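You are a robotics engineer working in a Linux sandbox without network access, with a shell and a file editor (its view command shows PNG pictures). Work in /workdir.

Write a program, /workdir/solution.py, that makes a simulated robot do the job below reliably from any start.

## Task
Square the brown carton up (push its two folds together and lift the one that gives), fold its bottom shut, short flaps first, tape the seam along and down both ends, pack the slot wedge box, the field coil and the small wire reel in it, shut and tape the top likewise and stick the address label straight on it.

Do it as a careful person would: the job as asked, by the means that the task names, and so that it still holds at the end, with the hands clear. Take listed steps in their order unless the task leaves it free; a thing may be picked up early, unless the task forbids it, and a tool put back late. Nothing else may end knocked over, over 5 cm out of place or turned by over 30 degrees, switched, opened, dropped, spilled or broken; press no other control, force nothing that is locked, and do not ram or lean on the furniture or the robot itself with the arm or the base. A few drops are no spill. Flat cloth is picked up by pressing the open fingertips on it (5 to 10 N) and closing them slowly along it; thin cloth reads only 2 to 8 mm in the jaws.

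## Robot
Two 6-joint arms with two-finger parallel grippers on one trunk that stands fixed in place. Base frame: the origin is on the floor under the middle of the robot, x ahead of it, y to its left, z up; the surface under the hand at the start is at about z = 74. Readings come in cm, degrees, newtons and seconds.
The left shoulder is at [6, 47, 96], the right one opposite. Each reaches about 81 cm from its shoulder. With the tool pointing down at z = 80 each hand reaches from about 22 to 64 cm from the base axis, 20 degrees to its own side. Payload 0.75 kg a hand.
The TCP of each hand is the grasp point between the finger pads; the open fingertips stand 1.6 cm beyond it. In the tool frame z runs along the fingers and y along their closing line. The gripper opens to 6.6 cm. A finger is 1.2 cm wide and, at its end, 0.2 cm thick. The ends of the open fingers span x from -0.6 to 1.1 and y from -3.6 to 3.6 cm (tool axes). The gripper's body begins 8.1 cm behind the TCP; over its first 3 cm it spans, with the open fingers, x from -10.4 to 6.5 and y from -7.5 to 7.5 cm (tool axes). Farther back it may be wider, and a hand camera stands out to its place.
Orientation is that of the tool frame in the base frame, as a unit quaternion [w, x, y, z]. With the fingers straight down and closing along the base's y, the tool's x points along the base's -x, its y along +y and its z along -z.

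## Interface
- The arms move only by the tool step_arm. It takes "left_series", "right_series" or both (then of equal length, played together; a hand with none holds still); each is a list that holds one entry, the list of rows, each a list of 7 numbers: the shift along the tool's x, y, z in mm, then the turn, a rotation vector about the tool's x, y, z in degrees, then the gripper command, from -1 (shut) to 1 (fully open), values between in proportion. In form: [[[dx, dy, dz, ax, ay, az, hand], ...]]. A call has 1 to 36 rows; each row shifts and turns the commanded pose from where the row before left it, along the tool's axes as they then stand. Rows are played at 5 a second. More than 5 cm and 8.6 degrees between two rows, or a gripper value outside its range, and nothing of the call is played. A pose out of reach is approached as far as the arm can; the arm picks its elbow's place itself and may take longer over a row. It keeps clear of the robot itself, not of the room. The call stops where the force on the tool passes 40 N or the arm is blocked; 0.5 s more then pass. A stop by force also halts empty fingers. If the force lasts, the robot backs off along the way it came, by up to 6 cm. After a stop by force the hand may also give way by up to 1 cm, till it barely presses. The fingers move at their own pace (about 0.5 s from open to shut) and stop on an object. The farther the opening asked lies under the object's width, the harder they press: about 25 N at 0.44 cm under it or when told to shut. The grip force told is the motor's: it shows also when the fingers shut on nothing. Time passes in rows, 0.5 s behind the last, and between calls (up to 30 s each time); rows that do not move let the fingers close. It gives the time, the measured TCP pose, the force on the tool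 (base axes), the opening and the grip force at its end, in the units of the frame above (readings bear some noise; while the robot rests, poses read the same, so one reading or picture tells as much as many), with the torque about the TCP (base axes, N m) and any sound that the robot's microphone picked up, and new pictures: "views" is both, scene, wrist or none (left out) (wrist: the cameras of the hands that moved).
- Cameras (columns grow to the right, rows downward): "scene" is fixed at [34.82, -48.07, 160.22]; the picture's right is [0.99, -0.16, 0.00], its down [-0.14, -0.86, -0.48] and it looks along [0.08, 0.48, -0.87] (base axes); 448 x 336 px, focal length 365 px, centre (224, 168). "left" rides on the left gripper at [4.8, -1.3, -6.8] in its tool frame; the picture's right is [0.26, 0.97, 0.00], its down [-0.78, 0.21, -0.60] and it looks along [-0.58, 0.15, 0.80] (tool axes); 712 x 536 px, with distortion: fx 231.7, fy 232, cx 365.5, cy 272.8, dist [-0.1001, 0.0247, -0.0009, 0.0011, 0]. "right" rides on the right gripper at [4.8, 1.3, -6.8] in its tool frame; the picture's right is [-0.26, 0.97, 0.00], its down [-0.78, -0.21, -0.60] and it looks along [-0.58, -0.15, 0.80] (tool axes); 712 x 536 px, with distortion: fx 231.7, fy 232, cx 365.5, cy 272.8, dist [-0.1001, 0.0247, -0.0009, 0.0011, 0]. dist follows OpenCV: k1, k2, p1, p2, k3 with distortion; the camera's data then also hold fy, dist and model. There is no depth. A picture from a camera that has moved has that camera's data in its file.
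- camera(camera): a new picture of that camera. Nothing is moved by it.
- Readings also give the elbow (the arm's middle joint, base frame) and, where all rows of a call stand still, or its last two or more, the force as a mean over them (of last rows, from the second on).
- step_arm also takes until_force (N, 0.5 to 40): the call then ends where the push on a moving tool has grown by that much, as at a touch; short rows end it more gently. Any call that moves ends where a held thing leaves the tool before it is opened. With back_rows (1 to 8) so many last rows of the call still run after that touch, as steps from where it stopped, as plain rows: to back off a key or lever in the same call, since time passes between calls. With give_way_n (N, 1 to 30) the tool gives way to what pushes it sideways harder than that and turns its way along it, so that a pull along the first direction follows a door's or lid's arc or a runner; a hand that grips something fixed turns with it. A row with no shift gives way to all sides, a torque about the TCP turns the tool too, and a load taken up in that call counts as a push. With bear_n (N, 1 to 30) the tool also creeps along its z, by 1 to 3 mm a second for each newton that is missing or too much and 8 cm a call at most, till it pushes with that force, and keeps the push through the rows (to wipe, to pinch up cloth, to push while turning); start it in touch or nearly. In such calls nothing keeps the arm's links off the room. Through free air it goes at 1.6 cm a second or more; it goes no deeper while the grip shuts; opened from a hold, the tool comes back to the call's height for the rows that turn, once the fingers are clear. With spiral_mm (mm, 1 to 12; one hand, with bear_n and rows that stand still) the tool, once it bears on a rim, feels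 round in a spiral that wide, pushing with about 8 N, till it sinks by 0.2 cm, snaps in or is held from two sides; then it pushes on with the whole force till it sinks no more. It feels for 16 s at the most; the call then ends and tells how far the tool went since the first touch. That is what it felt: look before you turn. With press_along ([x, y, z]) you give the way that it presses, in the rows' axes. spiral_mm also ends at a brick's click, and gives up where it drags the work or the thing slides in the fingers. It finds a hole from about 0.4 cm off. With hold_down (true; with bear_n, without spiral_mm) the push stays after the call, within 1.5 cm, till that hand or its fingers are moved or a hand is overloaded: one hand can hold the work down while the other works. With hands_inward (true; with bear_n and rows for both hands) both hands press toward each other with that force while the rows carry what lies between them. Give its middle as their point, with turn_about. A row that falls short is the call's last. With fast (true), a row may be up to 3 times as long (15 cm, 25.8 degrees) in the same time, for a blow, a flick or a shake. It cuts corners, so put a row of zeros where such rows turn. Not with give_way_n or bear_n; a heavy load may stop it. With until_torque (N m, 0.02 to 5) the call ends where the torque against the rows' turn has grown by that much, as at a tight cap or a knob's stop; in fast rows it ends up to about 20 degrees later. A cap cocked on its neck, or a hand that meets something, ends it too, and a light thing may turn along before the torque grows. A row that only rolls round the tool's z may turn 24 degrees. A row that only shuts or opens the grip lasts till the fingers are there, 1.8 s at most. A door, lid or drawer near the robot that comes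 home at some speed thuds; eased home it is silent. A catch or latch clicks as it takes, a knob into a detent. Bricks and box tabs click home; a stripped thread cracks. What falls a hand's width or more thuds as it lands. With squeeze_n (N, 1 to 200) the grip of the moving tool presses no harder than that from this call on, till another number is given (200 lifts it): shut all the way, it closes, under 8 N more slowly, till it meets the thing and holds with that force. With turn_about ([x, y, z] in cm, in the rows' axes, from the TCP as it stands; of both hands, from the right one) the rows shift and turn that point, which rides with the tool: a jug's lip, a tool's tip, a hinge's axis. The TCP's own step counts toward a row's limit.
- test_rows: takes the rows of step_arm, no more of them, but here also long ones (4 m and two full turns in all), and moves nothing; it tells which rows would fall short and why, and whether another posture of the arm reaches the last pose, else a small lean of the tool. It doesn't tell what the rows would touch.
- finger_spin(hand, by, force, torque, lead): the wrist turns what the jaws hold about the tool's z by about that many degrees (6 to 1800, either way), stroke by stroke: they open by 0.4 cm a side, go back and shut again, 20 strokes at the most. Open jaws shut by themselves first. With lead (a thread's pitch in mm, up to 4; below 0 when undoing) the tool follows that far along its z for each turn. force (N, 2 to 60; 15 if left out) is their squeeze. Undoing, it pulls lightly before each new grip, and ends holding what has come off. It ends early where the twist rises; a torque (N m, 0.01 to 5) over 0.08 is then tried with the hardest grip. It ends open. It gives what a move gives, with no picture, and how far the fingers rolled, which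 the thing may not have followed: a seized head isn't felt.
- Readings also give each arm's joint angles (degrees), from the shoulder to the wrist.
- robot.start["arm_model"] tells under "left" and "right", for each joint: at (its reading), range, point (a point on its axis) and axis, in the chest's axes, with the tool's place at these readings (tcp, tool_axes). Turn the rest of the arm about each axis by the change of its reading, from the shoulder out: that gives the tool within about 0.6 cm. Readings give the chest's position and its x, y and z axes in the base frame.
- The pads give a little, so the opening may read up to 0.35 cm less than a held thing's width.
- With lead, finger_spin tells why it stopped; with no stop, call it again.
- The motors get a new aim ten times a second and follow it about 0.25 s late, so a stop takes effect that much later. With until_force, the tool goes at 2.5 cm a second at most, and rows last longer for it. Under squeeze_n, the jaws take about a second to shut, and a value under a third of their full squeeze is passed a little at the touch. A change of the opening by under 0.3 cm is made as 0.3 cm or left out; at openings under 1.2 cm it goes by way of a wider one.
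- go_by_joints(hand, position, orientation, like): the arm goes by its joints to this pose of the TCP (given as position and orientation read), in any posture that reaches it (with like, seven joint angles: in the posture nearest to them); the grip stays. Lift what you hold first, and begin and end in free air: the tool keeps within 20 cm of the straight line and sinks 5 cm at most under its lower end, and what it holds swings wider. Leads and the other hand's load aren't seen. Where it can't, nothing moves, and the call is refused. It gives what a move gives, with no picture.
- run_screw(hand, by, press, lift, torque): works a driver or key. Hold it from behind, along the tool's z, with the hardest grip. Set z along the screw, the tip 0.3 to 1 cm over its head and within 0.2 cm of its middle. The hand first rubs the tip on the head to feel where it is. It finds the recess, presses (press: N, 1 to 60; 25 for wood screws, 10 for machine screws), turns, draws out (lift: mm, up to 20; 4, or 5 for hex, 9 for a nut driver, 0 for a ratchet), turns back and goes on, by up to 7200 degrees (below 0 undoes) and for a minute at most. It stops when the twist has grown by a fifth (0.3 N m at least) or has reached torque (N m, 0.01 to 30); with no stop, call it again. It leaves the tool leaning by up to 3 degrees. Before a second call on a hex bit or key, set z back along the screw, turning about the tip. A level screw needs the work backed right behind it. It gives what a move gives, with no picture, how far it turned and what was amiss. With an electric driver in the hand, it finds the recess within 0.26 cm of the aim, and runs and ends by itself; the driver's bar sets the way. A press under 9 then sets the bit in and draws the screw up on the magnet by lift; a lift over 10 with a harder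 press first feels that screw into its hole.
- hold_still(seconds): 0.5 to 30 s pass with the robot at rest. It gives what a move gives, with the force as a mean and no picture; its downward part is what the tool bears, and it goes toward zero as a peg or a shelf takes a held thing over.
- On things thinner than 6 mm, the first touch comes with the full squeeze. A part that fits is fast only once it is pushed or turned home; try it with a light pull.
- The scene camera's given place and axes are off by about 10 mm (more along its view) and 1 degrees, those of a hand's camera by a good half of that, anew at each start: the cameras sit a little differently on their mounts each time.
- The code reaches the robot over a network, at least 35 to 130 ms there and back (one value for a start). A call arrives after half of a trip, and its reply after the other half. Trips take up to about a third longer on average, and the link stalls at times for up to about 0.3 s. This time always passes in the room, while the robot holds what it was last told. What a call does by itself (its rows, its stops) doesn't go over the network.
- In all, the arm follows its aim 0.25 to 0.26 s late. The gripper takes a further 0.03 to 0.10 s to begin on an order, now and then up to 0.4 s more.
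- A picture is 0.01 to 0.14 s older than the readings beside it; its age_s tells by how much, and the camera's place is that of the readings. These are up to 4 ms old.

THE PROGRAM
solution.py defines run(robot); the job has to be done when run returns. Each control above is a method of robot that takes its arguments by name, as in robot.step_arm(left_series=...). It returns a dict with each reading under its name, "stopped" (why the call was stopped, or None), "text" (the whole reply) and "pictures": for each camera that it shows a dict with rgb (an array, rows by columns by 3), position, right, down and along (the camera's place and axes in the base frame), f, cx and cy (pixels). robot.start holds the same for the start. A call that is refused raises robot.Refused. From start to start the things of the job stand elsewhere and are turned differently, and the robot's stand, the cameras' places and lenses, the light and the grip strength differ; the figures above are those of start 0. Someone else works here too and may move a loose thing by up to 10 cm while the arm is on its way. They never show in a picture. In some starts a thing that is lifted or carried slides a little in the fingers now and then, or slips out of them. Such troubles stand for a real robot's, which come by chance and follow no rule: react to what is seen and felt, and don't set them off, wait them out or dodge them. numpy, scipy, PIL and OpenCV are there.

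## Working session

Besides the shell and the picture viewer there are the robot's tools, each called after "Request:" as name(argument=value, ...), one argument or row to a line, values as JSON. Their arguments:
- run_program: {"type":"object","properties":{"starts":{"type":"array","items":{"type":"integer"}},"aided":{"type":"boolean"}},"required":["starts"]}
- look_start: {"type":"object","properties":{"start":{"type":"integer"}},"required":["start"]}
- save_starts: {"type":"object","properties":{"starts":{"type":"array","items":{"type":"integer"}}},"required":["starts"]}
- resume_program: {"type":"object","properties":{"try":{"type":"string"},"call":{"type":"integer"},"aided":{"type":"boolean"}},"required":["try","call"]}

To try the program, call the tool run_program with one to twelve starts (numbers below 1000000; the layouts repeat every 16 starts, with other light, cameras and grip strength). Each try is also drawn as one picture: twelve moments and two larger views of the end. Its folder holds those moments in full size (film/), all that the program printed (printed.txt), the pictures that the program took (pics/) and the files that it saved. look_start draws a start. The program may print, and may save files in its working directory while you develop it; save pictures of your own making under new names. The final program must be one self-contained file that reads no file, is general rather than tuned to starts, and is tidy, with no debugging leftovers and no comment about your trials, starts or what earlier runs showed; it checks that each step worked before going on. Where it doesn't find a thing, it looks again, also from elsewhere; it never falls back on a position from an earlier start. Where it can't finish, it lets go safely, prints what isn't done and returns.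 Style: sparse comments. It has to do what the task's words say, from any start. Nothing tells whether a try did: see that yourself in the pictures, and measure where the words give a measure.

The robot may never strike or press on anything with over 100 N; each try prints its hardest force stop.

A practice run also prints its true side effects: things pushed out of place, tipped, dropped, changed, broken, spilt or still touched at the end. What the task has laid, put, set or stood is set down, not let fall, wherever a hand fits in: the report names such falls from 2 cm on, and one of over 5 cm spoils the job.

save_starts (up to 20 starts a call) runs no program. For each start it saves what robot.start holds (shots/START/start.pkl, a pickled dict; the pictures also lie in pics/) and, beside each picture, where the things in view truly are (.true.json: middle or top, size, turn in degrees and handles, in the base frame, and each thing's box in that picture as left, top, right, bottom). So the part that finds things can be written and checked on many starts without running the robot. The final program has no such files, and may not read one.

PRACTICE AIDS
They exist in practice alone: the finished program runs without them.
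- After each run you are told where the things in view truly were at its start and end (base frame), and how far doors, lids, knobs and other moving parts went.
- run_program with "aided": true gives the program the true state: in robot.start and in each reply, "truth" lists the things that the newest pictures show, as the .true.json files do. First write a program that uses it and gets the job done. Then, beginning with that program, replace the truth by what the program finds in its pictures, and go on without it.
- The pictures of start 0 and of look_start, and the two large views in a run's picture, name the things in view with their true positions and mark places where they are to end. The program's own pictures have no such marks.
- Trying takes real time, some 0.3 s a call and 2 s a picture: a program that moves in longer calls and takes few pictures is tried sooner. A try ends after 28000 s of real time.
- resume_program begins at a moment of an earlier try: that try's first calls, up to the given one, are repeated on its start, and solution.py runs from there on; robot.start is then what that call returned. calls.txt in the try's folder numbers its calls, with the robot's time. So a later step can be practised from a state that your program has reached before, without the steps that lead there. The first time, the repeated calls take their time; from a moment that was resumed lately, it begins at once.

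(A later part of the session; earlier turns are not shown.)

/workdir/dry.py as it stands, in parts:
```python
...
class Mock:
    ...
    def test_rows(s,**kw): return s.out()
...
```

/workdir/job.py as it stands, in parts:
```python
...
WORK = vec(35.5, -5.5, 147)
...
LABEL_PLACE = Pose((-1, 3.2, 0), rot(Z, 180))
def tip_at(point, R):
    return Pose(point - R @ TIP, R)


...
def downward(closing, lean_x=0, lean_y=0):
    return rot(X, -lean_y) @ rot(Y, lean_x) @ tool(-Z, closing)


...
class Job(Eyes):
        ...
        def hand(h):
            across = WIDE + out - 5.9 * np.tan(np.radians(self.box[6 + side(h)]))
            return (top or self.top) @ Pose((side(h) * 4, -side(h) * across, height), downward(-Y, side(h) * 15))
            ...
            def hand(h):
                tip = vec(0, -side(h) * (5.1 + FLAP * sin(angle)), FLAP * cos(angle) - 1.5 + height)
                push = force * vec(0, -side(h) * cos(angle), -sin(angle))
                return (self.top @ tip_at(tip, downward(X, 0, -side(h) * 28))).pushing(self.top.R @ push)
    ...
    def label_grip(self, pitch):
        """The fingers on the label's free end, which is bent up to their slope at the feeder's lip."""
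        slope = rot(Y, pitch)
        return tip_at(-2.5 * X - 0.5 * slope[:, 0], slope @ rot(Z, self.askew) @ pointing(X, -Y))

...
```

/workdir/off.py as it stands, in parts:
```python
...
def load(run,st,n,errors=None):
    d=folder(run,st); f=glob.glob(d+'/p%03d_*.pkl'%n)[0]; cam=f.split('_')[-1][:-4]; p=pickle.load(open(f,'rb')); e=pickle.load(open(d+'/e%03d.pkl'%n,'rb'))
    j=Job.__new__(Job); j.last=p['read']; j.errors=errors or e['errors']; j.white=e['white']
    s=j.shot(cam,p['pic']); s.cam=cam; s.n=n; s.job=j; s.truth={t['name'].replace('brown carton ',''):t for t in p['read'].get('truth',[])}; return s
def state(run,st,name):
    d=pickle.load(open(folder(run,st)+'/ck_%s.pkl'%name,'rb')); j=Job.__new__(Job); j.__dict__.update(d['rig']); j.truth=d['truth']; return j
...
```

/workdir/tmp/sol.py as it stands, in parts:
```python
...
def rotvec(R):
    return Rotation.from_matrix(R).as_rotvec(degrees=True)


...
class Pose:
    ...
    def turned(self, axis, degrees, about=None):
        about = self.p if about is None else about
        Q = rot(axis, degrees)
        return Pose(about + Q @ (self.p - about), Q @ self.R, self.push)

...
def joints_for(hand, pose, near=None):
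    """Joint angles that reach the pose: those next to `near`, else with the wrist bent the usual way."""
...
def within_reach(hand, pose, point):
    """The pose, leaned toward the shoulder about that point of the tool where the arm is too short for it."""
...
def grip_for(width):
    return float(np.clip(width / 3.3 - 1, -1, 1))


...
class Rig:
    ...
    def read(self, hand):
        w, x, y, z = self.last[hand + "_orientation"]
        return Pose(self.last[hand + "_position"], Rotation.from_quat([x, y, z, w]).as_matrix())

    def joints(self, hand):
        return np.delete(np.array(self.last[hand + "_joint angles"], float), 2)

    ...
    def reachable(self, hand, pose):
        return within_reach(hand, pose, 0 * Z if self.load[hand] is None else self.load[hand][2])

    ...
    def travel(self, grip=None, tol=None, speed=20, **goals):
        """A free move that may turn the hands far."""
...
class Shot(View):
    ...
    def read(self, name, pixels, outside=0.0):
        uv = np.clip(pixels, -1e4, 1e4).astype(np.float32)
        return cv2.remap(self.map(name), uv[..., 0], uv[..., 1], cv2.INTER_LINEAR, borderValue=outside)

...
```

```bash
cd /workdir; cut -c1-215 runs/089_start0/log.txt
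```

```text
CAND (-7.8, 3.2, 13, -36) [1. 0. 0.] q [ 51.2  62.9  33.1  32.5  61.8 102.5] z in carton [-0.2  0.6 -0.8]
   askew 0 pitch 0 first back 0.0 | left hand would fall short: row 1, 2 (row 1: the arm is stretched; short by 2.3 cm and 2.0 degrees; another posture of the arm reaches the last pose) / right hand would fall short
   askew 0 pitch 45 first back 4.0 | left hand would fall short: row 1, 2 (row 1: the arm is stretched; short by 2.3 cm and 2.0 degrees; another posture of the arm reaches the last pose)
   askew 0 pitch 60 first back 4.0 | left hand would fall short: row 1, 2 (row 1: the arm is stretched; short by 1.5 cm and 1.0 degrees; another posture of the arm reaches the last pose) / right hand would fall shor
   askew -20 pitch 0 first back 0.0 | left hand would fall short: row 1, 2 (row 1: the arm is stretched; short by 2.2 cm and 2.0 degrees; another posture of the arm reaches the last pose) / right hand would fall sho
   askew -20 pitch 45 first back 4.0 | left hand would fall short: row 1, 2 (row 1: the arm is stretched; short by 2.2 cm and 2.0 degrees; another posture of the arm reaches the last pose) / right hand would fall sh
   askew -20 pitch 60 first back 4.0 | left hand would fall short: row 1, 2 (row 1: the arm is stretched; short by 1.2 cm and 1.0 degrees; another posture of the arm reaches the last pose) / right hand would fall sh
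CAND (-7.8, 0, 13, -36) [1. 0. 0.] q [48.3 58.9 40.9 34.6 60.2 97.2] z in carton [-0.2  0.6 -0.8]
   askew 0 pitch 0 first back 0.0 | right hand would fall short: row 1, 2, 3, 4, 5, 6, 7, 8, 9, 10, 11, 12, 13, 14, 15, 16, 17, 18, 19, 20, 21, 22, 23, 24, 25, 26, 27, 28 (row 1: the arm would meet the robot's body;
   askew 0 pitch 45 first back None | every row is in reach
   askew 0 pitch 60 first back -10.5 | right hand would fall short: row 33, 34, 35, 36 (row 33: the arm would meet the other arm; short by 0.6 cm and 0.0 degrees; another posture of the arm reaches the last pose)
   askew -20 pitch 0 first back 0.0 | right hand would fall short: row 1, 2, 3, 4, 5, 6, 7, 8, 9, 10, 11, 12, 13, 14, 15, 16, 17, 18, 19, 20, 21, 22, 23, 24, 25, 26, 27, 28 (row 1: joint 2, 5 at its end (1 is at the
   askew -20 pitch 45 first back -11.0 | right hand would fall short: row 34, 35, 36 (row 34: the arm would meet the other arm; short by 0.6 cm and 0.0 degrees; another posture of the arm reaches the last pose)
   askew -20 pitch 60 first back -9.0 | right hand would fall short: row 30, 31, 32, 33, 34, 35, 36 (row 30: the arm would meet the other arm; short by 0.7 cm and 0.0 degrees; another posture of the arm reaches the 
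CAND (-7.8, -3.5, 0, -36) [1. 0. 0.] q [43.8 64.  30.9 36.8 71.7 95.7] z in carton [-0.1  0.6 -0.8]
   askew 0 pitch 0 first back 0.0 | left hand would fall short: row 1, 2 (row 1: the arm is stretched; short by 2.6 cm and 2.0 degrees; another posture of the arm reaches the last pose) / right hand would fall short
   askew 0 pitch 45 first back 4.0 | left hand would fall short: row 1, 2 (row 1: the arm is stretched; short by 2.6 cm and 2.0 degrees; another posture of the arm reaches the last pose)
   askew 0 pitch 60 first back 4.0 | left hand would fall short: row 1, 2 (row 1: the arm is stretched; short by 2.2 cm and 1.0 degrees; another posture of the arm reaches the last pose)
   askew -20 pitch 0 first back 0.0 | left hand would fall short: row 1, 2 (row 1: the arm is stretched; short by 2.7 cm and 3.0 degrees; another posture of the arm reaches the last pose) / right hand would fall sho
   askew -20 pitch 45 first back 4.0 | left hand would fall short: row 1, 2 (row 1: the arm is stretched; short by 2.7 cm and 3.0 degrees; another posture of the arm reaches the last pose)
   askew -20 pitch 60 first back 4.0 | left hand would fall short: row 1, 2 (row 1: the arm is stretched; short by 2.0 cm and 2.0 degrees; another posture of the arm reaches the last pose)
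CAND (-7.8, -5.5, 0, -36) [1. 0. 0.] q [42.  63.9 30.9 36.8 73.9 94.3] z in carton [-0.1  0.6 -0.8]
   askew 0 pitch 0 first back 0.0 | left hand would fall short: row 1, 2 (row 1: the arm is stretched; short by 2.4 cm and 2.0 degrees; another posture of the arm reaches the last pose) / right hand would fall short
   askew 0 pitch 45 first back 4.0 | left hand would fall short: row 1, 2 (row 1: the arm is stretched; short by 2.4 cm and 2.0 degrees; another posture of the arm reaches the last pose)
   askew 0 pitch 60 first back 4.0 | left hand would fall short: row 1, 2 (row 1: the arm is stretched; short by 2.0 cm and 1.0 degrees; another posture of the arm reaches the last pose)
   askew -20 pitch 0 first back 0.0 | left hand would fall short: row 1, 2 (row 1: the arm is stretched; short by 2.2 cm and 2.0 degrees; another posture of the arm reaches the last pose) / right hand would fall sho
   askew -20 pitch 45 first back 4.0 | left hand would fall short: row 1, 2 (row 1: the arm is stretched; short by 2.2 cm and 2.0 degrees; another posture of the arm reaches the last pose)
   askew -20 pitch 60 first back 4.0 | left hand would fall short: row 1, 2 (row 1: the arm is stretched; short by 2.1 cm and 2.0 degrees; another posture of the arm reaches the last pose)
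CAND (-4, -5.5, 0, -36) [1. 0. 0.] q [42.4 57.9 42.1 36.6 76.4 91.7] z in carton [ 0.   0.6 -0.8]
   askew 0 pitch 0 first back 0.0 | right hand would fall short: row 1, 2, 3, 4, 5, 6, 7, 8, 9, 10, 11, 12, 13, 14, 15, 16, 17, 18, 19, 20, 21, 22, 23, 24, 25, 26, 27, 28 (row 1: the arm would meet the robot's body;
   askew 0 pitch 45 first back None | every row is in reach
   askew 0 pitch 60 first back None | every row is in reach
   askew -20 pitch 0 first back 0.0 | right hand would fall short: row 1, 2, 3, 4, 5, 6, 7, 8, 9, 10, 11, 12, 13, 14, 15, 16, 17, 18, 19, 20, 21, 22, 23, 24, 25, 26, 27, 28 (row 1: joint 2, 5 at its end (1 is at the
   askew -20 pitch 45 first back None | every row is in reach
   askew -20 pitch 60 first back None | every row is in reach
CAND (-4, -5.5, 0, -45) [1. 0. 0.] q [39.9 58.3 45.7 46.5 75.3 84.8] z in carton [-0.   0.7 -0.7]
   askew 0 pitch 0 first back 0.0 | right hand would fall short: row 1, 2, 3, 4, 5, 6, 7, 8, 9, 10, 11, 12, 13, 14, 15, 16, 17, 18, 19, 20, 21, 22, 23, 24, 25, 26, 27, 28 (row 1: the arm would meet the robot's body;
   askew 0 pitch 45 first back None | every row is in reach
   askew 0 pitch 60 first back None | every row is in reach
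   askew -20 pitch 0 first back 0.0 | right hand would fall short: row 1, 2, 3, 4, 5, 6, 7, 8, 9, 10, 11, 12, 13, 14, 15, 16, 17, 18, 19, 20, 21, 22, 23, 24, 25, 26, 27, 28 (row 1: joint 2, 5 at its end (1 is at the
   askew -20 pitch 45 first back None | every row is in reach
   askew -20 pitch 60 first back None | every row is in reach
CAND (0, -5.5, 0, -45) [1. 0. 0.] q [40.5 48.2 65.6 49.  68.4 77.5] z in carton [-0.   0.7 -0.7]
   askew 0 pitch 0 first back 0.0 | right hand would fall short: row 1, 2, 3, 4, 5, 6, 7, 8, 9, 10, 11, 12, 13, 14, 15, 16, 17, 18, 19, 20, 21, 22, 23, 24, 25, 26, 27, 28 (row 1: the arm would meet the robot's body;
   askew 0 pitch 45 first back None | every row is in reach
   askew 0 pitch 60 first back None | every row is in reach
   askew -20 pitch 0 first back 0.0 | right hand would fall short: row 1, 2, 3, 4, 5, 6, 7, 8, 9, 10, 11, 12, 13, 14, 15, 16, 17, 18, 19, 20, 21, 22, 23, 24, 25, 26, 27, 28 (row 1: joint 2, 5 at its end (1 is at the
   askew -20 pitch 45 first back None | every row is in reach
   askew -20 pitch 60 first back None | every row is in reach
CAND (-7.8, -5.5, 0, -45) [1. 0. 0.] q [39.6 66.  30.7 46.1 75.1 89.8] z in carton [-0.1  0.7 -0.7]
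   askew 0 pitch 0 first back 0.0 | left hand would fall short: row 1, 2 (row 1: the arm is stretched; short by 1.3 cm and 2.0 degrees; another posture of the arm reaches the last pose) / right hand would fall short
   askew 0 pitch 45 first back 4.0 | left hand would fall short: row 1, 2 (row 1: the arm is stretched; short by 1.3 cm and 2.0 degrees; another posture of the arm reaches the last pose)
   askew 0 pitch 60 first back 4.0 | left hand would fall short: row 1, 2 (row 1: the arm is stretched; short by 0.7 cm and 1.0 degrees; another posture of the arm reaches the last pose)
   askew -20 pitch 0 first back 0.0 | left hand would fall short: row 1, 2 (row 1: the arm is stretched; short by 0.9 cm and 1.0 degrees; another posture of the arm reaches the last pose) / right hand would fall sho
   askew -20 pitch 45 first back 4.0 | left hand would fall short: row 1, 2 (row 1: the arm is stretched; short by 0.9 cm and 1.0 degrees; another posture of the arm reaches the last pose)
   askew -20 pitch 60 first back 4.0 | left hand would fall short: row 1, 2 (row 1: the arm is stretched; short by 0.8 cm and 1.0 degrees; another posture of the arm reaches the last pose)
CAND (-4, -5.5, -10, -45) [1. 0. 0.] q [39.6 65.8 31.1 46.1 85.  89.7] z in carton [ 0.1  0.7 -0.7]
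   askew 0 pitch 0 first back 0.0 | left hand would fall short: row 1, 2 (row 1: the arm is stretched; short by 0.9 cm and 2.0 degrees; another posture of the arm reaches the last pose) / right hand would fall short
   askew 0 pitch 45 first back 4.0 | left hand would fall short: row 1, 2 (row 1: the arm is stretched; short by 0.9 cm and 2.0 degrees; another posture of the arm reaches the last pose)
   askew 0 pitch 60 first back 4.0 | left hand would fall short: row 1, 2 (row 1: the arm is stretched; short by 0.6 cm and 2.0 degrees; another posture of the arm reaches the last pose)
   askew -20 pitch 0 first back 0.0 | left hand would fall short: row 1, 2 (row 1: the arm is stretched; short by 0.7 cm and 2.0 degrees; another posture of the arm reaches the last pose) / right hand would fall sho
   askew -20 pitch 45 first back 4.0 | left hand would fall short: row 1, 2 (row 1: the arm is stretched; short by 0.7 cm and 2.0 degrees; another posture of the arm reaches the last pose)
   askew -20 pitch 60 first back 4.0 | left hand would fall short: row 1, 2 (row 1: the arm is stretched; short by 0.6 cm and 1.0 degrees; another posture of the arm reaches the last pose)
CAND (-4, -5.5, 0, -36) [-1. -0. -0.] q [ 42.9  58.   41.3  36.5  76.7 -87.5] z in carton [ 0.   0.6 -0.8]
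   askew 0 pitch 0 first back 0.0 | right hand would fall short: row 1, 2, 3, 4, 5, 6, 7, 8, 9, 10, 11, 12, 13, 14, 15, 16, 17, 18, 19, 20, 21, 22, 23, 24, 25, 26, 27, 28 (row 1: the arm would meet the robot's body;
   askew 0 pitch 45 first back None | every row is in reach
   askew 0 pitch 60 first back None | every row is in reach
   askew -20 pitch 0 first back 0.0 | right hand would fall short: row 1, 2, 3, 4, 5, 6, 7, 8, 9, 10, 11, 12, 13, 14, 15, 16, 17, 18, 19, 20, 21, 22, 23, 24, 25, 26, 27, 28 (row 1: joint 2, 5 at its end (1 is at the
   askew -20 pitch 45 first back None | every row is in reach
   askew -20 pitch 60 first back -11.5 | right hand would fall short: row 35, 36 (row 35: the arm would meet the other arm; short by 0.5 cm and 0.0 degrees; another posture of the arm reaches the last pose)
CAND (-7.8, -5.5, 0, -36) [-0. -1. -0.] q [42.2 63.9 30.8 36.8 72.9  4.5] z in carton [-0.1  0.6 -0.8]
   askew 0 pitch 0 first back 0.0 | left hand would fall short: row 1, 2 (row 1: the arm is stretched; short by 2.0 cm and 24.0 degrees; another posture of the arm reaches the last pose) / right hand would fall shor
   askew 0 pitch 45 first back 4.0 | left hand would fall short: row 1, 2 (row 1: the arm is stretched; short by 2.0 cm and 24.0 degrees; another posture of the arm reaches the last pose)
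   askew 0 pitch 60 first back 4.0 | left hand would fall short: row 1, 2 (row 1: the arm is stretched; short by 2.0 cm and 24.0 degrees; another posture of the arm reaches the last pose)
   askew -20 pitch 0 first back 0.0 | left hand would fall short: row 1, 2 (row 1: the arm is stretched; short by 2.0 cm and 24.0 degrees; another posture of the arm reaches the last pose) / right hand would fall sh
   askew -20 pitch 45 first back 4.0 | left hand would fall short: row 1, 2 (row 1: the arm is stretched; short by 2.0 cm and 24.0 degrees; another posture of the arm reaches the last pose)
   askew -20 pitch 60 first back 4.0 | left hand would fall short: row 1, 2 (row 1: the arm is stretched; short by 2.0 cm and 24.0 degrees; another posture of the arm reaches the last pose)
CAND (-4, -5.5, 0, -36) [-0. -1. -0.] q [42.6 59.  39.5 36.4 77.5  2.7] z in carton [ 0.   0.6 -0.8]
   askew 0 pitch 0 first back 0.0 | right hand would fall short: row 1, 2, 3, 4, 5, 6, 7, 8, 9, 10, 11, 12, 13, 14, 15, 16, 17, 18, 19, 20, 21, 22, 23, 24, 25, 26, 27, 28 (row 1: the arm would meet the robot's body;
   askew 0 pitch 45 first back None | every row is in reach
   askew 0 pitch 60 first back None | every row is in reach
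   askew -20 pitch 0 first back 0.0 | right hand would fall short: row 1, 2, 3, 4, 5, 6, 7, 8, 9, 10, 11, 12, 13, 14, 15, 16, 17, 18, 19, 20, 21, 22, 23, 24, 25, 26, 27, 28 (row 1: joint 2, 5 at its end (1 is at the
   askew -20 pitch 45 first back None | every row is in reach
   askew -20 pitch 60 first back -11.5 | right hand would fall short: row 35, 36 (row 35: the arm would meet the other arm; short by 0.6 cm and 0.0 degrees; another posture of the arm reaches the last pose)
CAND (-4, -5.5, 0, -36) [0. 1. 0.] q [  42.7   56.9   43.7   36.7   75.7 -178.5] z in carton [ 0.   0.6 -0.8]
   askew 0 pitch 0 first back 0.0 | left hand would fall short: row 1, 2, 3, 4, 5, 6, 7, 8, 9, 10, 11, 12, 13, 14, 15, 16, 17, 18, 19, 20, 21, 22, 23, 24, 25, 26, 27, 28 (row 1: joint 6 at its end (1 is at the shoul
   askew 0 pitch 45 first back 4.0 | left hand would fall short: row 1, 2, 3, 4, 5, 6, 7, 8, 9, 10, 11, 12, 13, 14, 15, 16, 17, 18, 19, 20, 21, 22, 23, 24, 25, 26, 27, 28, 29, 30, 31, 32, 33, 34, 35, 36 (row 1: join
   askew 0 pitch 60 first back 4.0 | left hand would fall short: row 1, 2, 3, 4, 5, 6, 7, 8, 9, 10, 11, 12, 13, 14, 15, 16, 17, 18, 19, 20, 21, 22, 23, 24, 25, 26, 27, 28, 29, 30, 31, 32, 33, 34, 35, 36 (row 1: join
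   askew -20 pitch 0 first back 0.0 | left hand would fall short: row 1, 2, 3, 4, 5, 6, 7, 8, 9, 10, 11, 12, 13, 14, 15, 16, 17, 18, 19, 20, 21, 22, 23, 24, 25, 26, 27, 28 (row 1: joint 6 at its end (1 is at the sho
   askew -20 pitch 45 first back 4.0 | left hand would fall short: row 1, 2, 3, 4, 5, 6, 7, 8, 9, 10, 11, 12, 13, 14, 15, 16, 17, 18, 19, 20, 21, 22, 23, 24, 25, 26, 27, 28, 29, 30, 31, 32, 33, 34, 35, 36 (row 1: jo
   askew -20 pitch 60 first back 4.0 | left hand would fall short: row 1, 2, 3, 4, 5, 6, 7, 8, 9, 10, 11, 12, 13, 14, 15, 16, 17, 18, 19, 20, 21, 22, 23, 24, 25, 26, 27, 28, 29, 30, 31, 32, 33, 34, 35, 36 (row 1: jo
CAND (-4, 3.2, 13, -36) [1. 0. 0.] q [52.5 50.9 56.6 36.4 51.6 95.9] z in carton [-0.2  0.6 -0.8]
   askew 0 pitch 0 first back 0.0 | right hand would fall short: row 1, 2, 3, 4, 5, 6, 7, 8, 9, 10, 11, 12, 13, 14, 15, 16, 17, 18, 19, 20, 21, 22, 23, 24, 25, 26, 27, 28 (row 1: the arm would meet the robot's body;
   askew 0 pitch 45 first back -9.0 | right hand would fall short: row 30, 31, 32, 33, 34, 35, 36 (row 30: the arm would meet the other arm; short by 0.4 cm and 0.0 degrees; another posture of the arm reaches the la
   askew 0 pitch 60 first back -6.5 | right hand would fall short: row 25, 26, 27, 28, 29, 30, 31, 32, 33, 34, 35, 36 (row 25: the arm would meet the other arm; short by 0.7 cm and 0.0 degrees; another posture of th
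   askew -20 pitch 0 first back 0.0 | right hand would fall short: row 1, 2, 3, 4, 5, 6, 7, 8, 9, 10, 11, 12, 13, 14, 15, 16, 17, 18, 19, 20, 21, 22, 23, 24, 25, 26, 27, 28 (row 1: joint 2, 5 at its end (1 is at the
   askew -20 pitch 45 first back -6.5 | right hand would fall short: row 25, 29, 30, 31, 32, 33, 34, 35, 36 (row 25: the arm would meet the other arm; short by 0.4 cm and 0.0 degrees; another posture of the arm reac
   askew -20 pitch 60 first back -3.5 | right hand would fall short: row 19, 20, 21, 22, 23, 24, 25, 26, 27, 28, 29, 30, 31, 32, 33, 34, 35, 36 (row 19: the arm would meet the other arm; short by 0.7 cm and 0.0 degr
CAND (-4, 3.2, 13, -45) [1. 0. 0.] q [50.  51.  61.  50.8 49.9 84.6] z in carton [-0.2  0.7 -0.7]
   askew 0 pitch 0 first back 0.0 | right hand would fall short: row 1, 2, 3, 4, 5, 6, 7, 8, 9, 10, 11, 12, 13, 14, 15, 16, 17, 18, 19, 20, 21, 22, 23, 24, 25, 26, 27, 28 (row 1: the arm would meet the robot's body;
   askew 0 pitch 45 first back -8.5 | right hand would fall short: row 29, 30, 31, 32, 33, 34, 35, 36 (row 29: the arm would meet the other arm; short by 0.5 cm and 0.0 degrees; another posture of the arm reaches th
   askew 0 pitch 60 first back -6.5 | right hand would fall short: row 25, 26, 27, 28, 29, 30, 31, 32, 33, 34, 35, 36 (row 25: the arm would meet the other arm; short by 0.6 cm and 0.0 degrees; another posture of th
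   askew -20 pitch 0 first back 0.0 | right hand would fall short: row 1, 2, 3, 4, 5, 6, 7, 8, 9, 10, 11, 12, 13, 14, 15, 16, 17, 18, 19, 20, 21, 22, 23, 24, 25, 26, 27, 28 (row 1: joint 2, 5 at its end (1 is at the
   askew -20 pitch 45 first back -7.5 | right hand would fall short: row 27, 28, 29, 30, 31, 32, 33, 34, 35, 36 (row 27: the arm would meet the other arm; short by 0.6 cm and 0.0 degrees; another posture of the arm 
   askew -20 pitch 60 first back -4.5 | right hand would fall short: row 21, 22, 23, 24, 25, 26, 27, 28, 29, 30, 31, 32, 33, 34, 35, 36 (row 21: the arm would meet the other arm; short by 0.5 cm and 0.0 degrees; ano
```

```bash
cd /workdir; cat > e089.py <<'EOF'
from harness import *
def run(robot):
    sys.stdout=open('log.txt','w')
    j=Job(robot); j.box=np.r_[WORK,0,90,90,90,90]; j.lower=90; j.askew=0
    top=j.top; laid=top@LABEL_PLACE
    def hold(x,y,lx,ly,closing=X): return j.reachable('left',top@tip_at(vec(x,y,0),downward(closing,lx,ly)))
    def right(back,pitch,askew):
        j.askew=askew; hand=laid@j.label_grip(25)
        return hand.turned(laid.R[:,1],pitch,hand@TIP)+back*top.R[:,0]+1.3*Z
    j.travel(right=right(0,0,0)+6*Z,left=hold(-3,-9,0,-35)+12*Z,grip=grip_for(3))
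    def rows(h,poses):
        poses=[j.asked[h]]+poses
        return [[[float(v) for v in (*(10*d.p),*rotvec(d.R),grip_for(3))] for d in [a.inv()@b for a,b in zip(poses,poses[1:])]]]
    for cand in [(-7.8,3.2,13,-36,X),(-7.8,0,13,-36,X),(-7.8,-3.5,0,-36,X),(-7.8,-5.5,0,-36,X),(-4,-5.5,0,-36,X),(-4,-5.5,0,-45,X),(0,-5.5,0,-45,X),(-7.8,-5.5,0,-45,X),(-4,-5.5,-10,-45,X),(-6,-5.5,0,-45,X),(-6,-5.5,0,-55,X),
                 (-4,-5.5,0,-45,-X),(-6,-5.5,0,-45,-Y),(-4,3.2,13,-36,X)]:
        L=hold(*cand); out=[]
        for askew in (0,-20):
            for pitch in (0,25,45,60):
                backs=np.arange(6 if pitch else 0,-12.1,-.5)[:33]
                R=[right(backs[0],pitch,askew)+3*Z]*1+[right(backs[0],pitch,askew)]*2+[right(b,pitch,askew) for b in backs]
                Ls=[j.reachable('left',L+6*Z)]*2+[L]*(len(R)-2)
                try: t=robot.test_rows(left_series=rows('left',Ls),right_series=rows('right',R))['text']
                except Exception as e: t='EXC '+str(e)
                m=re.findall(r'(left|right) hand would fall short: row ([\d, ]+) \(row (\d+): ([^;]*)',t)
                out.append('%d/%d: '%(askew,pitch)+(' '.join('%s%s%s'%(h[0],backs[max(int(r)-4,0)],'' if 'other arm' in why else '('+why[-9:]+')') for h,_,r,why in m) or '-'))
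        print(cand[:4],cand[4],' | '.join(out),flush=True)
EOF
cp e089.py exp.py
```

```text
(no output)
```

Request:
run_program(
  starts=[0],
)

```text
start 0: the program ran to its end; ended at 16 s after 113 calls; force stops 0; side effects: none; picture: runs/090_start0/film.png
truly, at the start (base frame, cm): brown carton middle [41.8, 6.2, 74.2], turned -72.0 degrees; slot wedge box middle [42.2, 31.7, 76.1], turned -101.0 degrees; brown carton inside top [37.5, 4.9, 81.8], turned -72.0 degrees; field coil middle [51.9, 34.7, 76.2], turned -101.0 degrees; small wire reel middle [50.1, 25.1, 76.5], turned -101.0 degrees; address label middle [34.2, -33.2, 81.5], turned -80.0 degrees; brown carton back bottom flap middle [38.0, -10.8, 75.1], turned to 0.0 degrees (shut 90.0, open 0.0); packing board middle [46.9, 30.8, 74.3], turned -101.0 degrees; brown carton back wall middle [46.4, -8.0, 75.1], turned to 178.0 degrees (shut 90.0, open 0.0); brown carton front bottom flap middle [33.3, 3.5, 74.2], turned to 0.0 degrees (shut 90.0, open 0.0); brown carton left top flap middle [48.9, 11.8, 74.8], turned to 0.0 degrees (shut 90.0, open 0.0); brown carton left bottom flap middle [32.8, 6.5, 74.8], turned to 0.0 degrees (shut 90.0, open 0.0); brown carton left wall middle [40.8, 9.1, 74.8], turned to 2.0 degrees (shut 90.0, open 0.0); brown carton front top flap middle [50.2, 9.0, 74.2], turned to 0.0 degrees (shut 90.0, open 0.0); brown carton back top flap middle [54.9, -5.2, 75.1], turned to 0.0 degrees (shut 90.0, open 0.0); label feeder middle [37.4, -32.7, 77.7], turned -80.0 degrees
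truly, at the end (base frame, cm): brown carton middle [41.8, 6.2, 74.2], turned -72.0 degrees; slot wedge box middle [42.2, 31.7, 76.1], turned -101.0 degrees; brown carton inside top [37.5, 4.9, 81.8], turned -72.0 degrees; field coil middle [51.9, 34.7, 76.2], turned -101.0 degrees; small wire reel middle [50.1, 25.1, 76.5], turned -101.0 degrees; address label middle [34.2, -33.2, 81.5], turned -80.0 degrees; brown carton back bottom flap middle [38.0, -10.8, 75.1], turned to 0.0 degrees (shut 90.0, open 0.0); brown carton front bottom flap middle [33.3, 3.5, 74.2], turned to 0.0 degrees (shut 90.0, open 0.0); brown carton left bottom flap middle [32.8, 6.5, 74.8], turned to 0.0 degrees (shut 90.0, open 0.0); brown carton back wall middle [46.4, -8.0, 75.1], turned to 178.0 degrees (shut 90.0, open 0.0); brown carton left wall middle [40.8, 9.1, 74.8], turned to 2.0 degrees (shut 90.0, open 0.0); brown carton front top flap middle [50.2, 9.0, 74.2], turned to 0.0 degrees (shut 90.0, open 0.0); brown carton left top flap middle [48.9, 11.8, 74.8], turned to 0.0 degrees (shut 90.0, open 0.0); brown carton back top flap middle [54.9, -5.2, 75.1], turned to 0.0 degrees (shut 90.0, open 0.0); label feeder middle [37.4, -32.7, 77.7], turned -80.0 degrees; carton leaflet middle [77.8, -2.1, 87.3], turned -81.0 degrees
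truly, parts that move: brown carton back bottom flap turns from 90 (shut) to 0 (open) degrees: 0 at the start, 0 to 0 on the way, 0 at the end; brown carton back wall turns from 90 (shut) to 0 (open) degrees: 178 at the start, 178 to 178 on the way, 178 at the end; brown carton front bottom flap turns from 90 (shut) to 0 (open) degrees: 0 at the start, 0 to 0 on the way, 0 at the end; brown carton left top flap turns from 90 (shut) to 0 (open) degrees: 0 at the start, 0 to 0 on the way, 0 at the end; brown carton left bottom flap turns from 90 (shut) to 0 (open) degrees: 0 at the start, 0 to 0 on the way, 0 at the end; brown carton left wall turns from 90 (shut) to 0 (open) degrees: 2 at the start, 2 to 2 on the way, 2 at the end; brown carton front top flap turns from 90 (shut) to 0 (open) degrees: 0 at the start, 0 to 0 on the way, 0 at the end; brown carton back top flap turns from 90 (shut) to 0 (open) degrees: 0 at the start, 0 to 0 on the way, 0 at the end
```

```bash
cd /workdir; cut -c1-250 runs/090_start0/log.txt
```

```text
(-7.8, 3.2, 13, -36) [1. 0. 0.] 0/0: - | 0/25: - | 0/45: r-6.5 | 0/60: r-3.0 | -20/0: r-12.0 | -20/25: r-8.5 | -20/45: r-4.0 | -20/60: r-2.5
(-7.8, 0, 13, -36) [1. 0. 0.] 0/0: - | 0/25: - | 0/45: r-7.5 | 0/60: r-4.0 | -20/0: r-11.5 | -20/25: r-9.0 | -20/45: r-5.5 | -20/60: r-3.0
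(-7.8, -3.5, 0, -36) [1. 0. 0.] 0/0: - | 0/25: - | 0/45: - | 0/60: - | -20/0: - | -20/25: - | -20/45: - | -20/60: -
(-7.8, -5.5, 0, -36) [1. 0. 0.] 0/0: - | 0/25: - | 0/45: - | 0/60: - | -20/0: - | -20/25: - | -20/45: - | -20/60: -
(-4, -5.5, 0, -36) [1. 0. 0.] 0/0: - | 0/25: - | 0/45: - | 0/60: - | -20/0: - | -20/25: - | -20/45: - | -20/60: -
(-4, -5.5, 0, -45) [1. 0. 0.] 0/0: - | 0/25: - | 0/45: - | 0/60: - | -20/0: - | -20/25: - | -20/45: - | -20/60: -
(0, -5.5, 0, -45) [1. 0. 0.] 0/0: - | 0/25: - | 0/45: - | 0/60: - | -20/0: - | -20/25: - | -20/45: - | -20/60: -
(-7.8, -5.5, 0, -45) [1. 0. 0.] 0/0: - | 0/25: - | 0/45: - | 0/60: - | -20/0: - | -20/25: - | -20/45: - | -20/60: -
(-4, -5.5, -10, -45) [1. 0. 0.] 0/0: - | 0/25: - | 0/45: - | 0/60: - | -20/0: - | -20/25: - | -20/45: - | -20/60: -
(-6, -5.5, 0, -45) [1. 0. 0.] 0/0: - | 0/25: - | 0/45: - | 0/60: - | -20/0: - | -20/25: - | -20/45: - | -20/60: -
(-6, -5.5, 0, -55) [1. 0. 0.] 0/0: - | 0/25: - | 0/45: - | 0/60: - | -20/0: - | -20/25: - | -20/45: - | -20/60: -
(-4, -5.5, 0, -45) [-1. -0. -0.] 0/0: - | 0/25: - | 0/45: - | 0/60: - | -20/0: - | -20/25: - | -20/45: r-7.0 | -20/60: r-4.5
(-6, -5.5, 0, -45) [-0. -1. -0.] 0/0: - | 0/25: - | 0/45: - | 0/60: - | -20/0: - | -20/25: - | -20/45: - | -20/60: -
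(-4, 3.2, 13, -36) [1. 0. 0.] 0/0: r-10.5 | 0/25: r-6.5 | 0/45: r-2.5 | 0/60: r0.5 | -20/0: r-8.0 | -20/25: r-4.5 | -20/45: r-0.5 | -20/60: r1.0
```

```bash
cd /workdir; python3 - <<'EOF'
from off import *
for st,n in ((52,388),(55,397),(57,439),(53,374),(59,386),(61,410)):
    s=load(87,st,n); j=s.job; 
    k=state(87,st,'tape2'); top=k.top
    print(st,'box',f1(k.box[:3]))
    for h in HANDS:
        P=j.read(h); Q=top.inv()@P
        print('   ',h,'p',f1(Q.p),'z',np.round(Q.R[:,2],2).tolist(),'y',np.round(Q.R[:,1],2).tolist(),'q',f1(j.joints(h)), 'elbow',f1(j.last[h+'_elbow']))
j=Job.__new__(Job); j.box=np.r_[WORK,0,90,90,90,90]; j.lower=90; j.askew=0; top=j.top; laid=top@LABEL_PLACE
L=within_reach('left',top@tip_at(vec(-7.8,3.2,0),downward(X,13,-36)),0*Z); hand=laid@j.label_grip(25); R=hand.turned(laid.R[:,1],45,hand@TIP)+1.3*Z
for h,P in (('left',L),('right',R)):
    Q=top.inv()@P; print('   ',h,'p',f1(Q.p),'z',np.round(Q.R[:,2],2).tolist(),'y',np.round(Q.R[:,1],2).tolist(),'q',f1(joints_for(h,P)))
EOF
```

```text
52 box [35.2 -5.8 147.0]
    left p [-8.2 3.3 2.8] z [-0.26, 0.63, -0.73] y [0.96, 0.18, -0.2] q [51.8 63.3 31.0 36.3 59.6 103.3] elbow [24.2 23.8 104.2]
    right p [1.8 2.9 3.1] z [-0.55, -0.03, -0.84] y [0.84, 0.01, -0.55] q [69.7 33.5 83.3 -34.3 73.1 24.6] elbow [13.5 -26.8 117.7]
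55 box [35.0 -6.1 146.6]
    left p [-7.5 1.5 1.4] z [-0.23, 0.57, -0.79] y [0.97, 0.17, -0.16] q [51.6 63.4 31.3 31.7 62.9 105.7] elbow [24.3 23.9 104.1]
    right p [4.0 2.8 2.2] z [-0.37, -0.07, -0.93] y [0.93, 0.08, -0.37] q [68.3 30.1 87.2 -24.3 65.0 17.1] elbow [13.5 -28.2 119.0]
57 box [35.4 -5.7 146.3]
    left p [-7.7 2.6 1.4] z [-0.26, 0.55, -0.79] y [0.97, 0.14, -0.22] q [52.4 63.4 31.3 30.5 60.8 103.7] elbow [24.0 23.6 104.1]
    right p [3.5 3.3 2.8] z [-0.47, -0.07, -0.88] y [0.87, 0.14, -0.47] q [70.1 31.3 85.9 -30.3 68.9 17.6] elbow [13.0 -27.6 118.5]
53 box [35.5 -6.0 147.4]
    left p [-7.7 1.7 2.3] z [-0.23, 0.61, -0.76] y [0.97, 0.18, -0.14] q [50.5 63.3 30.9 35.1 62.8 105.2] elbow [24.8 24.3 104.1]
    right p [6.9 4.0 2.6] z [-0.34, -0.26, -0.9] y [0.91, 0.15, -0.39] q [72.4 23.4 99.3 -30.9 51.2 21.5] elbow [11.2 -30.4 121.2]
59 box [35.8 -6.4 145.4]
    left p [-8.0 2.7 1.6] z [-0.32, 0.57, -0.75] y [0.95, 0.25, -0.2] q [52.5 63.6 32.1 32.6 56.6 107.1] elbow [24.0 23.6 104.0]
    right p [6.5 2.8 3.4] z [-0.31, -0.32, -0.9] y [0.9, 0.21, -0.39] q [70.7 22.7 98.9 -30.8 48.7 17.9] elbow [11.6 -30.9 121.4]
61 box [35.3 -5.9 146.8]
    left p [-8.3 2.0 2.2] z [-0.27, 0.6, -0.75] y [0.96, 0.12, -0.24] q [51.0 63.0 32.1 35.0 59.7 98.8] elbow [24.5 24.1 104.3]
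    right p [5.9 2.5 2.3] z [-0.28, -0.12, -0.95] y [0.96, -0.01, -0.28] q [68.6 29.1 87.8 -20.2 61.1 20.9] elbow [13.2 -28.6 119.3]
    left p [-7.4 2.0 1.1] z [-0.22, 0.57, -0.79] y [0.97, 0.13, -0.18] q [51.2 62.9 33.1 32.5 61.8 102.5]
    right p [2.5 2.9 3.0] z [-0.34, 0.0, -0.94] y [0.94, -0.0, -0.34] q [65.5 32.2 81.4 -21.0 70.8 16.3]
```

```bash
cd /workdir; for d in runs/08[4-7]_start*; do [ -f $d/log.txt ] && { echo "== $(basename $d)"; grep -E "~ (release|packed)" $d/log.txt | sed -E 's/.*(lag \[[^]]*\]).*GOODS/\1/' | cut -c1-170; }; done | head -90; grep -h "FIT box" runs/087_start*/log.txt | awk -F'[][]' '{n=split($4,a," "); if(n==6) print}' | cut -c1-150 | head -40
```

```text
== 086_start40
== 086_start41
== 086_start42
== 086_start43
== 086_start45
== 086_start47
== 086_start48
== 086_start49
== 086_start50
== 087_start52
lag [0.1 0.2 -0.5] slot  [2.8 2.6 2.6]/3 field [8.2 -44.4 2.1]/0 small [2.8 -36.2 2.4]/0
lag [-0.4 -0.0 -0.6] slot  [2.7 2.6 2.1]/8 field [-2.9 3.7 2.7]/5 small [2.6 -36.2 2.4]/0
lag [-0.4 0.0 -0.7] field [-2.7 3.7 2.2]/9 small [-1.4 -3.2 3.9]/18
== 087_start53
lag [-0.1 0.1 -0.7] slot  [2.4 2.4 2.6]/4 field [6.8 -42.8 2.1]/0 small [3.0 -33.7 2.4]/0
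lag [0.0 0.1 -0.4] field [-2.9 3.8 2.5]/4 small [2.9 -33.7 2.4]/0
lag [-0.0 0.4 -0.9] field [-2.9 3.9 2.2]/10 small [-1.7 -3.0 3.7]/18
== 087_start54
lag [0.2 0.5 -1.2] slot  [1.1 3.1 6.5]/93 field [10.8 -45.5 2.1]/0 small [6.5 -36.6 2.4]/0
lag [-1.1 0.3 -1.6] slot  [1.2 2.8 4.0]/90 field [-4.0 3.4 3.6]/6 small [6.6 -35.4 2.4]/0
lag [-0.5 0.6 -1.6] slot  [1.3 2.8 4.0]/89 field [-4.3 4.6 3.6]/6 small [6.8 -35.4 2.4]/0
lag [-0.2 0.1 -0.4] slot  [2.0 2.6 4.3]/74 field [-3.3 3.0 2.4]/5 small [6.4 -35.4 2.4]/0
lag [-0.4 0.5 -1.5] slot  [2.3 2.7 4.3]/72 field [-3.4 3.0 2.2]/0 small [-2.4 -3.1 4.3]/17
== 087_start55
lag [0.0 0.2 -0.1] slot  [2.5 2.5 2.1]/3 field [8.6 -43.3 2.1]/0 small [3.5 -35.1 2.4]/0
lag [-0.0 0.2 -0.3] slot  [2.7 2.4 2.1]/10 field [-2.7 4.0 2.6]/4 small [3.3 -35.1 2.4]/0
lag [-0.0 -0.1 -0.3] field [-2.5 4.0 2.1]/8 small [-1.5 -3.3 3.2]/19
== 087_start57
lag [0.1 -0.1 -0.5] slot  [2.8 2.7 2.1]/3 field [10.4 -44.8 2.1]/0 small [6.5 -35.9 2.4]/0
lag [-0.2 0.0 -0.4] slot  [2.5 2.7 2.1]/10 field [-2.9 3.9 2.5]/4 small [6.5 -35.9 2.4]/0
lag [0.0 0.4 -1.1] slot  [3.3 2.7 2.1]/0 field [-2.7 3.8 2.2]/9 small [-1.6 -2.9 3.7]/18
== 087_start59
lag [0.3 -0.0 -0.2] slot  [2.8 2.8 2.1]/4 field [10.4 -44.7 2.1]/0 small [6.7 -35.7 2.4]/0
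lag [0.1 0.0 -0.9] slot  [2.7 2.7 2.1]/8 field [-2.6 3.9 3.0]/4 small [6.7 -35.7 2.4]/0
lag [0.0 0.2 -0.8] slot  [2.9 2.7 2.1]/9 field [-2.5 4.0 2.1]/8 small [-1.7 -2.9 3.7]/19
== 087_start61
lag [-0.1 0.1 -0.2] slot  [2.5 2.4 2.1]/4 field [13.9 -44.2 2.1]/0 small [6.3 -38.1 2.4]/0
lag [-0.1 0.0 -0.3] slot  [2.7 2.3 2.1]/9 field [-3.0 3.7 2.4]/4 small [6.2 -38.0 2.4]/0
lag [-0.2 -0.1 -0.8] slot  [3.3 2.5 2.1]/0 field [-3.0 3.7 2.2]/10 small [-1.7 -3.5 3.6]/18
== 087_start62
lag [0.1 -0.1 -0.2] slot  [2.8 2.5 2.1]/4 field [8.3 -44.8 2.1]/0 small [5.4 -35.4 2.4]/0
lag [-0.1 0.2 -1.2] slot  [2.6 2.4 2.1]/8 field [-2.9 3.8 3.2]/5 small [5.4 -35.4 2.4]/0
lag [-0.1 -0.1 -0.3] slot  [2.6 2.4 2.1]/8 field [-2.7 3.9 2.2]/9 small [-1.5 -3.4 3.2]/18
== 087_start64
lag [-0.2 -0.3 -0.3] slot  [2.5 2.0 2.4]/4 field [7.3 -42.9 2.1]/0 small [3.8 -33.8 2.4]/0
lag [-0.3 -0.1 -0.3] slot  [2.4 2.1 2.0]/7 field [-3.0 3.3 2.5]/4 small [3.8 -33.8 2.4]/0
lag [-0.1 -0.2 -0.0] slot  [2.9 2.0 2.1]/7 field [-2.9 3.3 2.2]/10 small [-1.6 -3.4 3.2]/19
== 087_start65
lag [-0.1 0.0 -0.7] slot  [2.5 2.5 2.7]/4 field [9.1 -45.4 2.1]/0 small [3.5 -37.3 2.4]/0
lag [-0.3 0.2 -1.3] slot  [2.4 2.4 2.0]/7 field [-3.0 3.7 3.2]/8 small [3.5 -37.4 2.4]/0
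lag [-0.2 0.0 -0.2] slot  [2.4 2.4 2.0]/7 field [-2.8 3.6 2.2]/9 small [-1.8 -3.3 3.1]/18
== 087_start66
lag [0.2 0.1 -0.5] slot  [2.6 2.8 2.2]/4 field [10.4 -42.4 2.1]/0 small [5.3 -34.0 2.4]/0
lag [-0.1 0.0 -0.1] slot  [2.6 2.8 2.1]/8 field [-3.0 3.7 2.3]/4 small [5.2 -34.0 2.4]/0
lag [0.0 0.3 -0.9] slot  [3.2 2.7 2.1]/0 field [-2.8 3.8 2.2]/9 small [-1.4 -3.1 3.8]/18
== 087_start67
lag [-0.0 0.0 -0.3] slot  [2.6 2.3 2.1]/4 field [6.8 -44.6 2.1]/0 small [2.4 -35.9 2.4]/0
lag [-0.2 0.3 -0.3] slot  [2.5 2.3 2.1]/8 field [-3.0 4.0 2.5]/5 small [2.4 -35.9 2.4]/0
lag [-0.2 -0.2 -0.1] slot  [2.7 2.3 2.1]/9 field [-2.9 4.0 2.2]/9 small [-1.6 -3.5 3.1]/18
   FIT box [108, 109, 110] [0.5 -0.1 0.6 -0.3 -16.9 -0.4] grade 0.58 [[66, 96], [114, 316], [246, 324]] surprise 32 
   FIT box [300, 301, 302] [0.2 -0.0 -0.1 0.0 -17.0 -0.4] grade 0.63 [[56, 73], [100, 260], [254, 318]] surprise 5 
   FIT box [370, 371] [-0.3 0.2 -0.1 -0.8 0.5 -1.1] grade 0.99 [[46, 47], [41, 41]] surprise 0 
   FIT box [109, 110, 111] [0.6 -0.1 0.3 -0.6 -16.2 -1.1] grade 0.50 [[62, 173], [117, 317], [207, 277]] surprise 34 
   FIT box [290, 291, 292] [0.4 -0.1 0.2 -0.4 -16.7 -0.8] grade 0.44 [[92, 332], [105, 314], [216, 288]] surprise 36 
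   FIT box [356, 357] [1.2 -0.1 0.1 -2.0 10.0 -11.5] grade 0.84 [[22, 26], [44, 53]] surprise 1 
   FIT box [107, 108, 109] [0.1 0.1 -0.1 1.2 -19.2 -0.3] grade 0.58 [[2, 38], [94, 256], [268, 334]] surprise 5 
   FIT box [108, 109, 110] [0.2 0.0 0.4 1.6 0.6 0.8] grade 0.62 [[74, 133], [184, 335], [182, 246]] surprise 17 
   FIT box [311, 312, 313] [-0.0 0.2 -0.2 1.5 -0.8 1.1] grade 0.62 [[66, 142], [190, 288], [158, 234]] surprise 5 
   FIT box [380, 381] [-0.4 0.2 0.2 -1.1 0.2 -2.1] grade 0.97 [[44, 47], [41, 41]] surprise 0 
   FIT box [109, 110, 111] [0.2 -0.0 0.5 -0.7 -17.8 -1.6] grade 0.51 [[110, 238], [96, 306], [245, 340]] surprise 39 
   FIT box [168, 169, 170] [-0.0 -0.0 0.5 -0.4 -19.5 -1.3] grade 0.50 [[97, 226], [98, 315], [258, 370]] surprise 40 
   FIT box [355, 356, 357] [0.1 -0.0 0.6 0.7 -20.4 -0.5] grade 0.50 [[91, 212], [86, 312], [252, 326]] surprise 29 
   FIT box [421, 422] [0.7 0.3 -0.0 -0.3 10.1 -12.0] grade 0.82 [[18, 26], [41, 46]] surprise 0 
   FIT box [115, 116, 117] [0.4 -0.0 -0.1 0.5 -17.6 -0.8] grade 0.59 [[38, 113], [111, 270], [278, 344]] surprise 7 
   FIT box [301, 302, 303] [0.4 -0.0 0.0 0.3 -19.5 -0.7] grade 0.54 [[68, 214], [115, 270], [282, 378]] surprise 7 
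   FIT box [367, 368] [1.3 -0.8 -0.5 -3.2 8.5 -13.4] grade 0.92 [[24, 24], [46, 52]] surprise 1 
   FIT box [137, 138, 139] [0.6 0.1 -0.0 -0.7 -16.7 -1.9] grade 0.58 [[92, 236], [129, 250], [270, 356]] surprise 7 
   FIT box [327, 328, 329] [0.0 0.0 0.0 -0.8 -4.0 -0.7] grade 0.60 [[112, 354], [208, 264], [222, 290]] surprise 4 
   FIT box [393, 394] [-0.3 -0.4 -0.0 -2.4 -0.3 -3.3] grade 0.98 [[27, 27], [36, 37]] surprise 0 
   FIT box [108, 109, 110] [0.4 -0.1 -0.0 -0.4 -17.4 -1.6] grade 0.53 [[78, 226], [103, 260], [231, 287]] surprise 8 
   FIT box [304, 305, 306] [0.2 -0.0 0.2 0.0 -18.2 -0.9] grade 0.49 [[94, 346], [111, 272], [248, 310]] surprise 8 
   FIT box [375, 376] [-0.4 0.1 -0.2 -1.7 -0.4 -2.4] grade 1.00 [[26, 26], [45, 45]] surprise 0 
   FIT box [110, 111, 112] [0.1 -0.0 0.4 1.3 -20.2 -0.4] grade 0.53 [[240, 447], [103, 263], [172, 269]] surprise 5 
   FIT box [295, 296, 297] [-0.1 0.0 0.3 1.0 -18.5 -0.4] grade 0.56 [[224, 420], [107, 258], [193, 264]] surprise 7 
   FIT box [362, 363] [-0.5 0.2 0.0 -1.3 -0.8 -0.5] grade 0.97 [[47, 50], [43, 43]] surprise 0 
   FIT box [108, 109, 110] [0.3 -0.1 0.3 -0.6 -14.9 -1.5] grade 0.54 [[60, 157], [139, 312], [178, 224]] surprise 28 
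   FIT box [308, 309, 310] [-0.2 0.0 0.2 1.1 -1.4 -0.1] grade 0.48 [[101, 324], [176, 296], [110, 194]] surprise 5 
   FIT box [373, 374] [-0.1 -0.2 -0.2 -1.4 0.5 -1.4] grade 0.98 [[35, 37], [44, 44]] surprise 0 
   FIT box [111, 112, 113] [0.6 -0.2 0.6 -0.4 -20.4 -1.4] grade 0.48 [[80, 228], [116, 314], [220, 322]] surprise 34 
   FIT box [301, 302, 303] [0.1 -0.0 0.7 -0.5 -26.6 -0.8] grade 0.46 [[138, 353], [115, 276], [188, 340]] surprise 7 
   FIT box [370, 371] [-0.3 0.3 0.0 -0.8 -0.6 -0.6] grade 0.99 [[47, 47], [42, 43]] surprise 0 
   FIT box [131, 132, 133] [0.0 0.1 -0.0 -0.3 -16.4 -1.4] grade 0.57 [[145, 273], [102, 266], [236, 301]] surprise 9 
   FIT box [320, 321, 322] [0.1 0.2 0.0 0.3 -17.9 -0.8] grade 0.59 [[138, 254], [112, 279], [250, 314]] surprise 9 
   FIT box [384, 385] [-0.6 0.2 0.0 -0.5 2.1 -2.0] grade 0.90 [[15, 18], [40, 43]] surprise 0 
```

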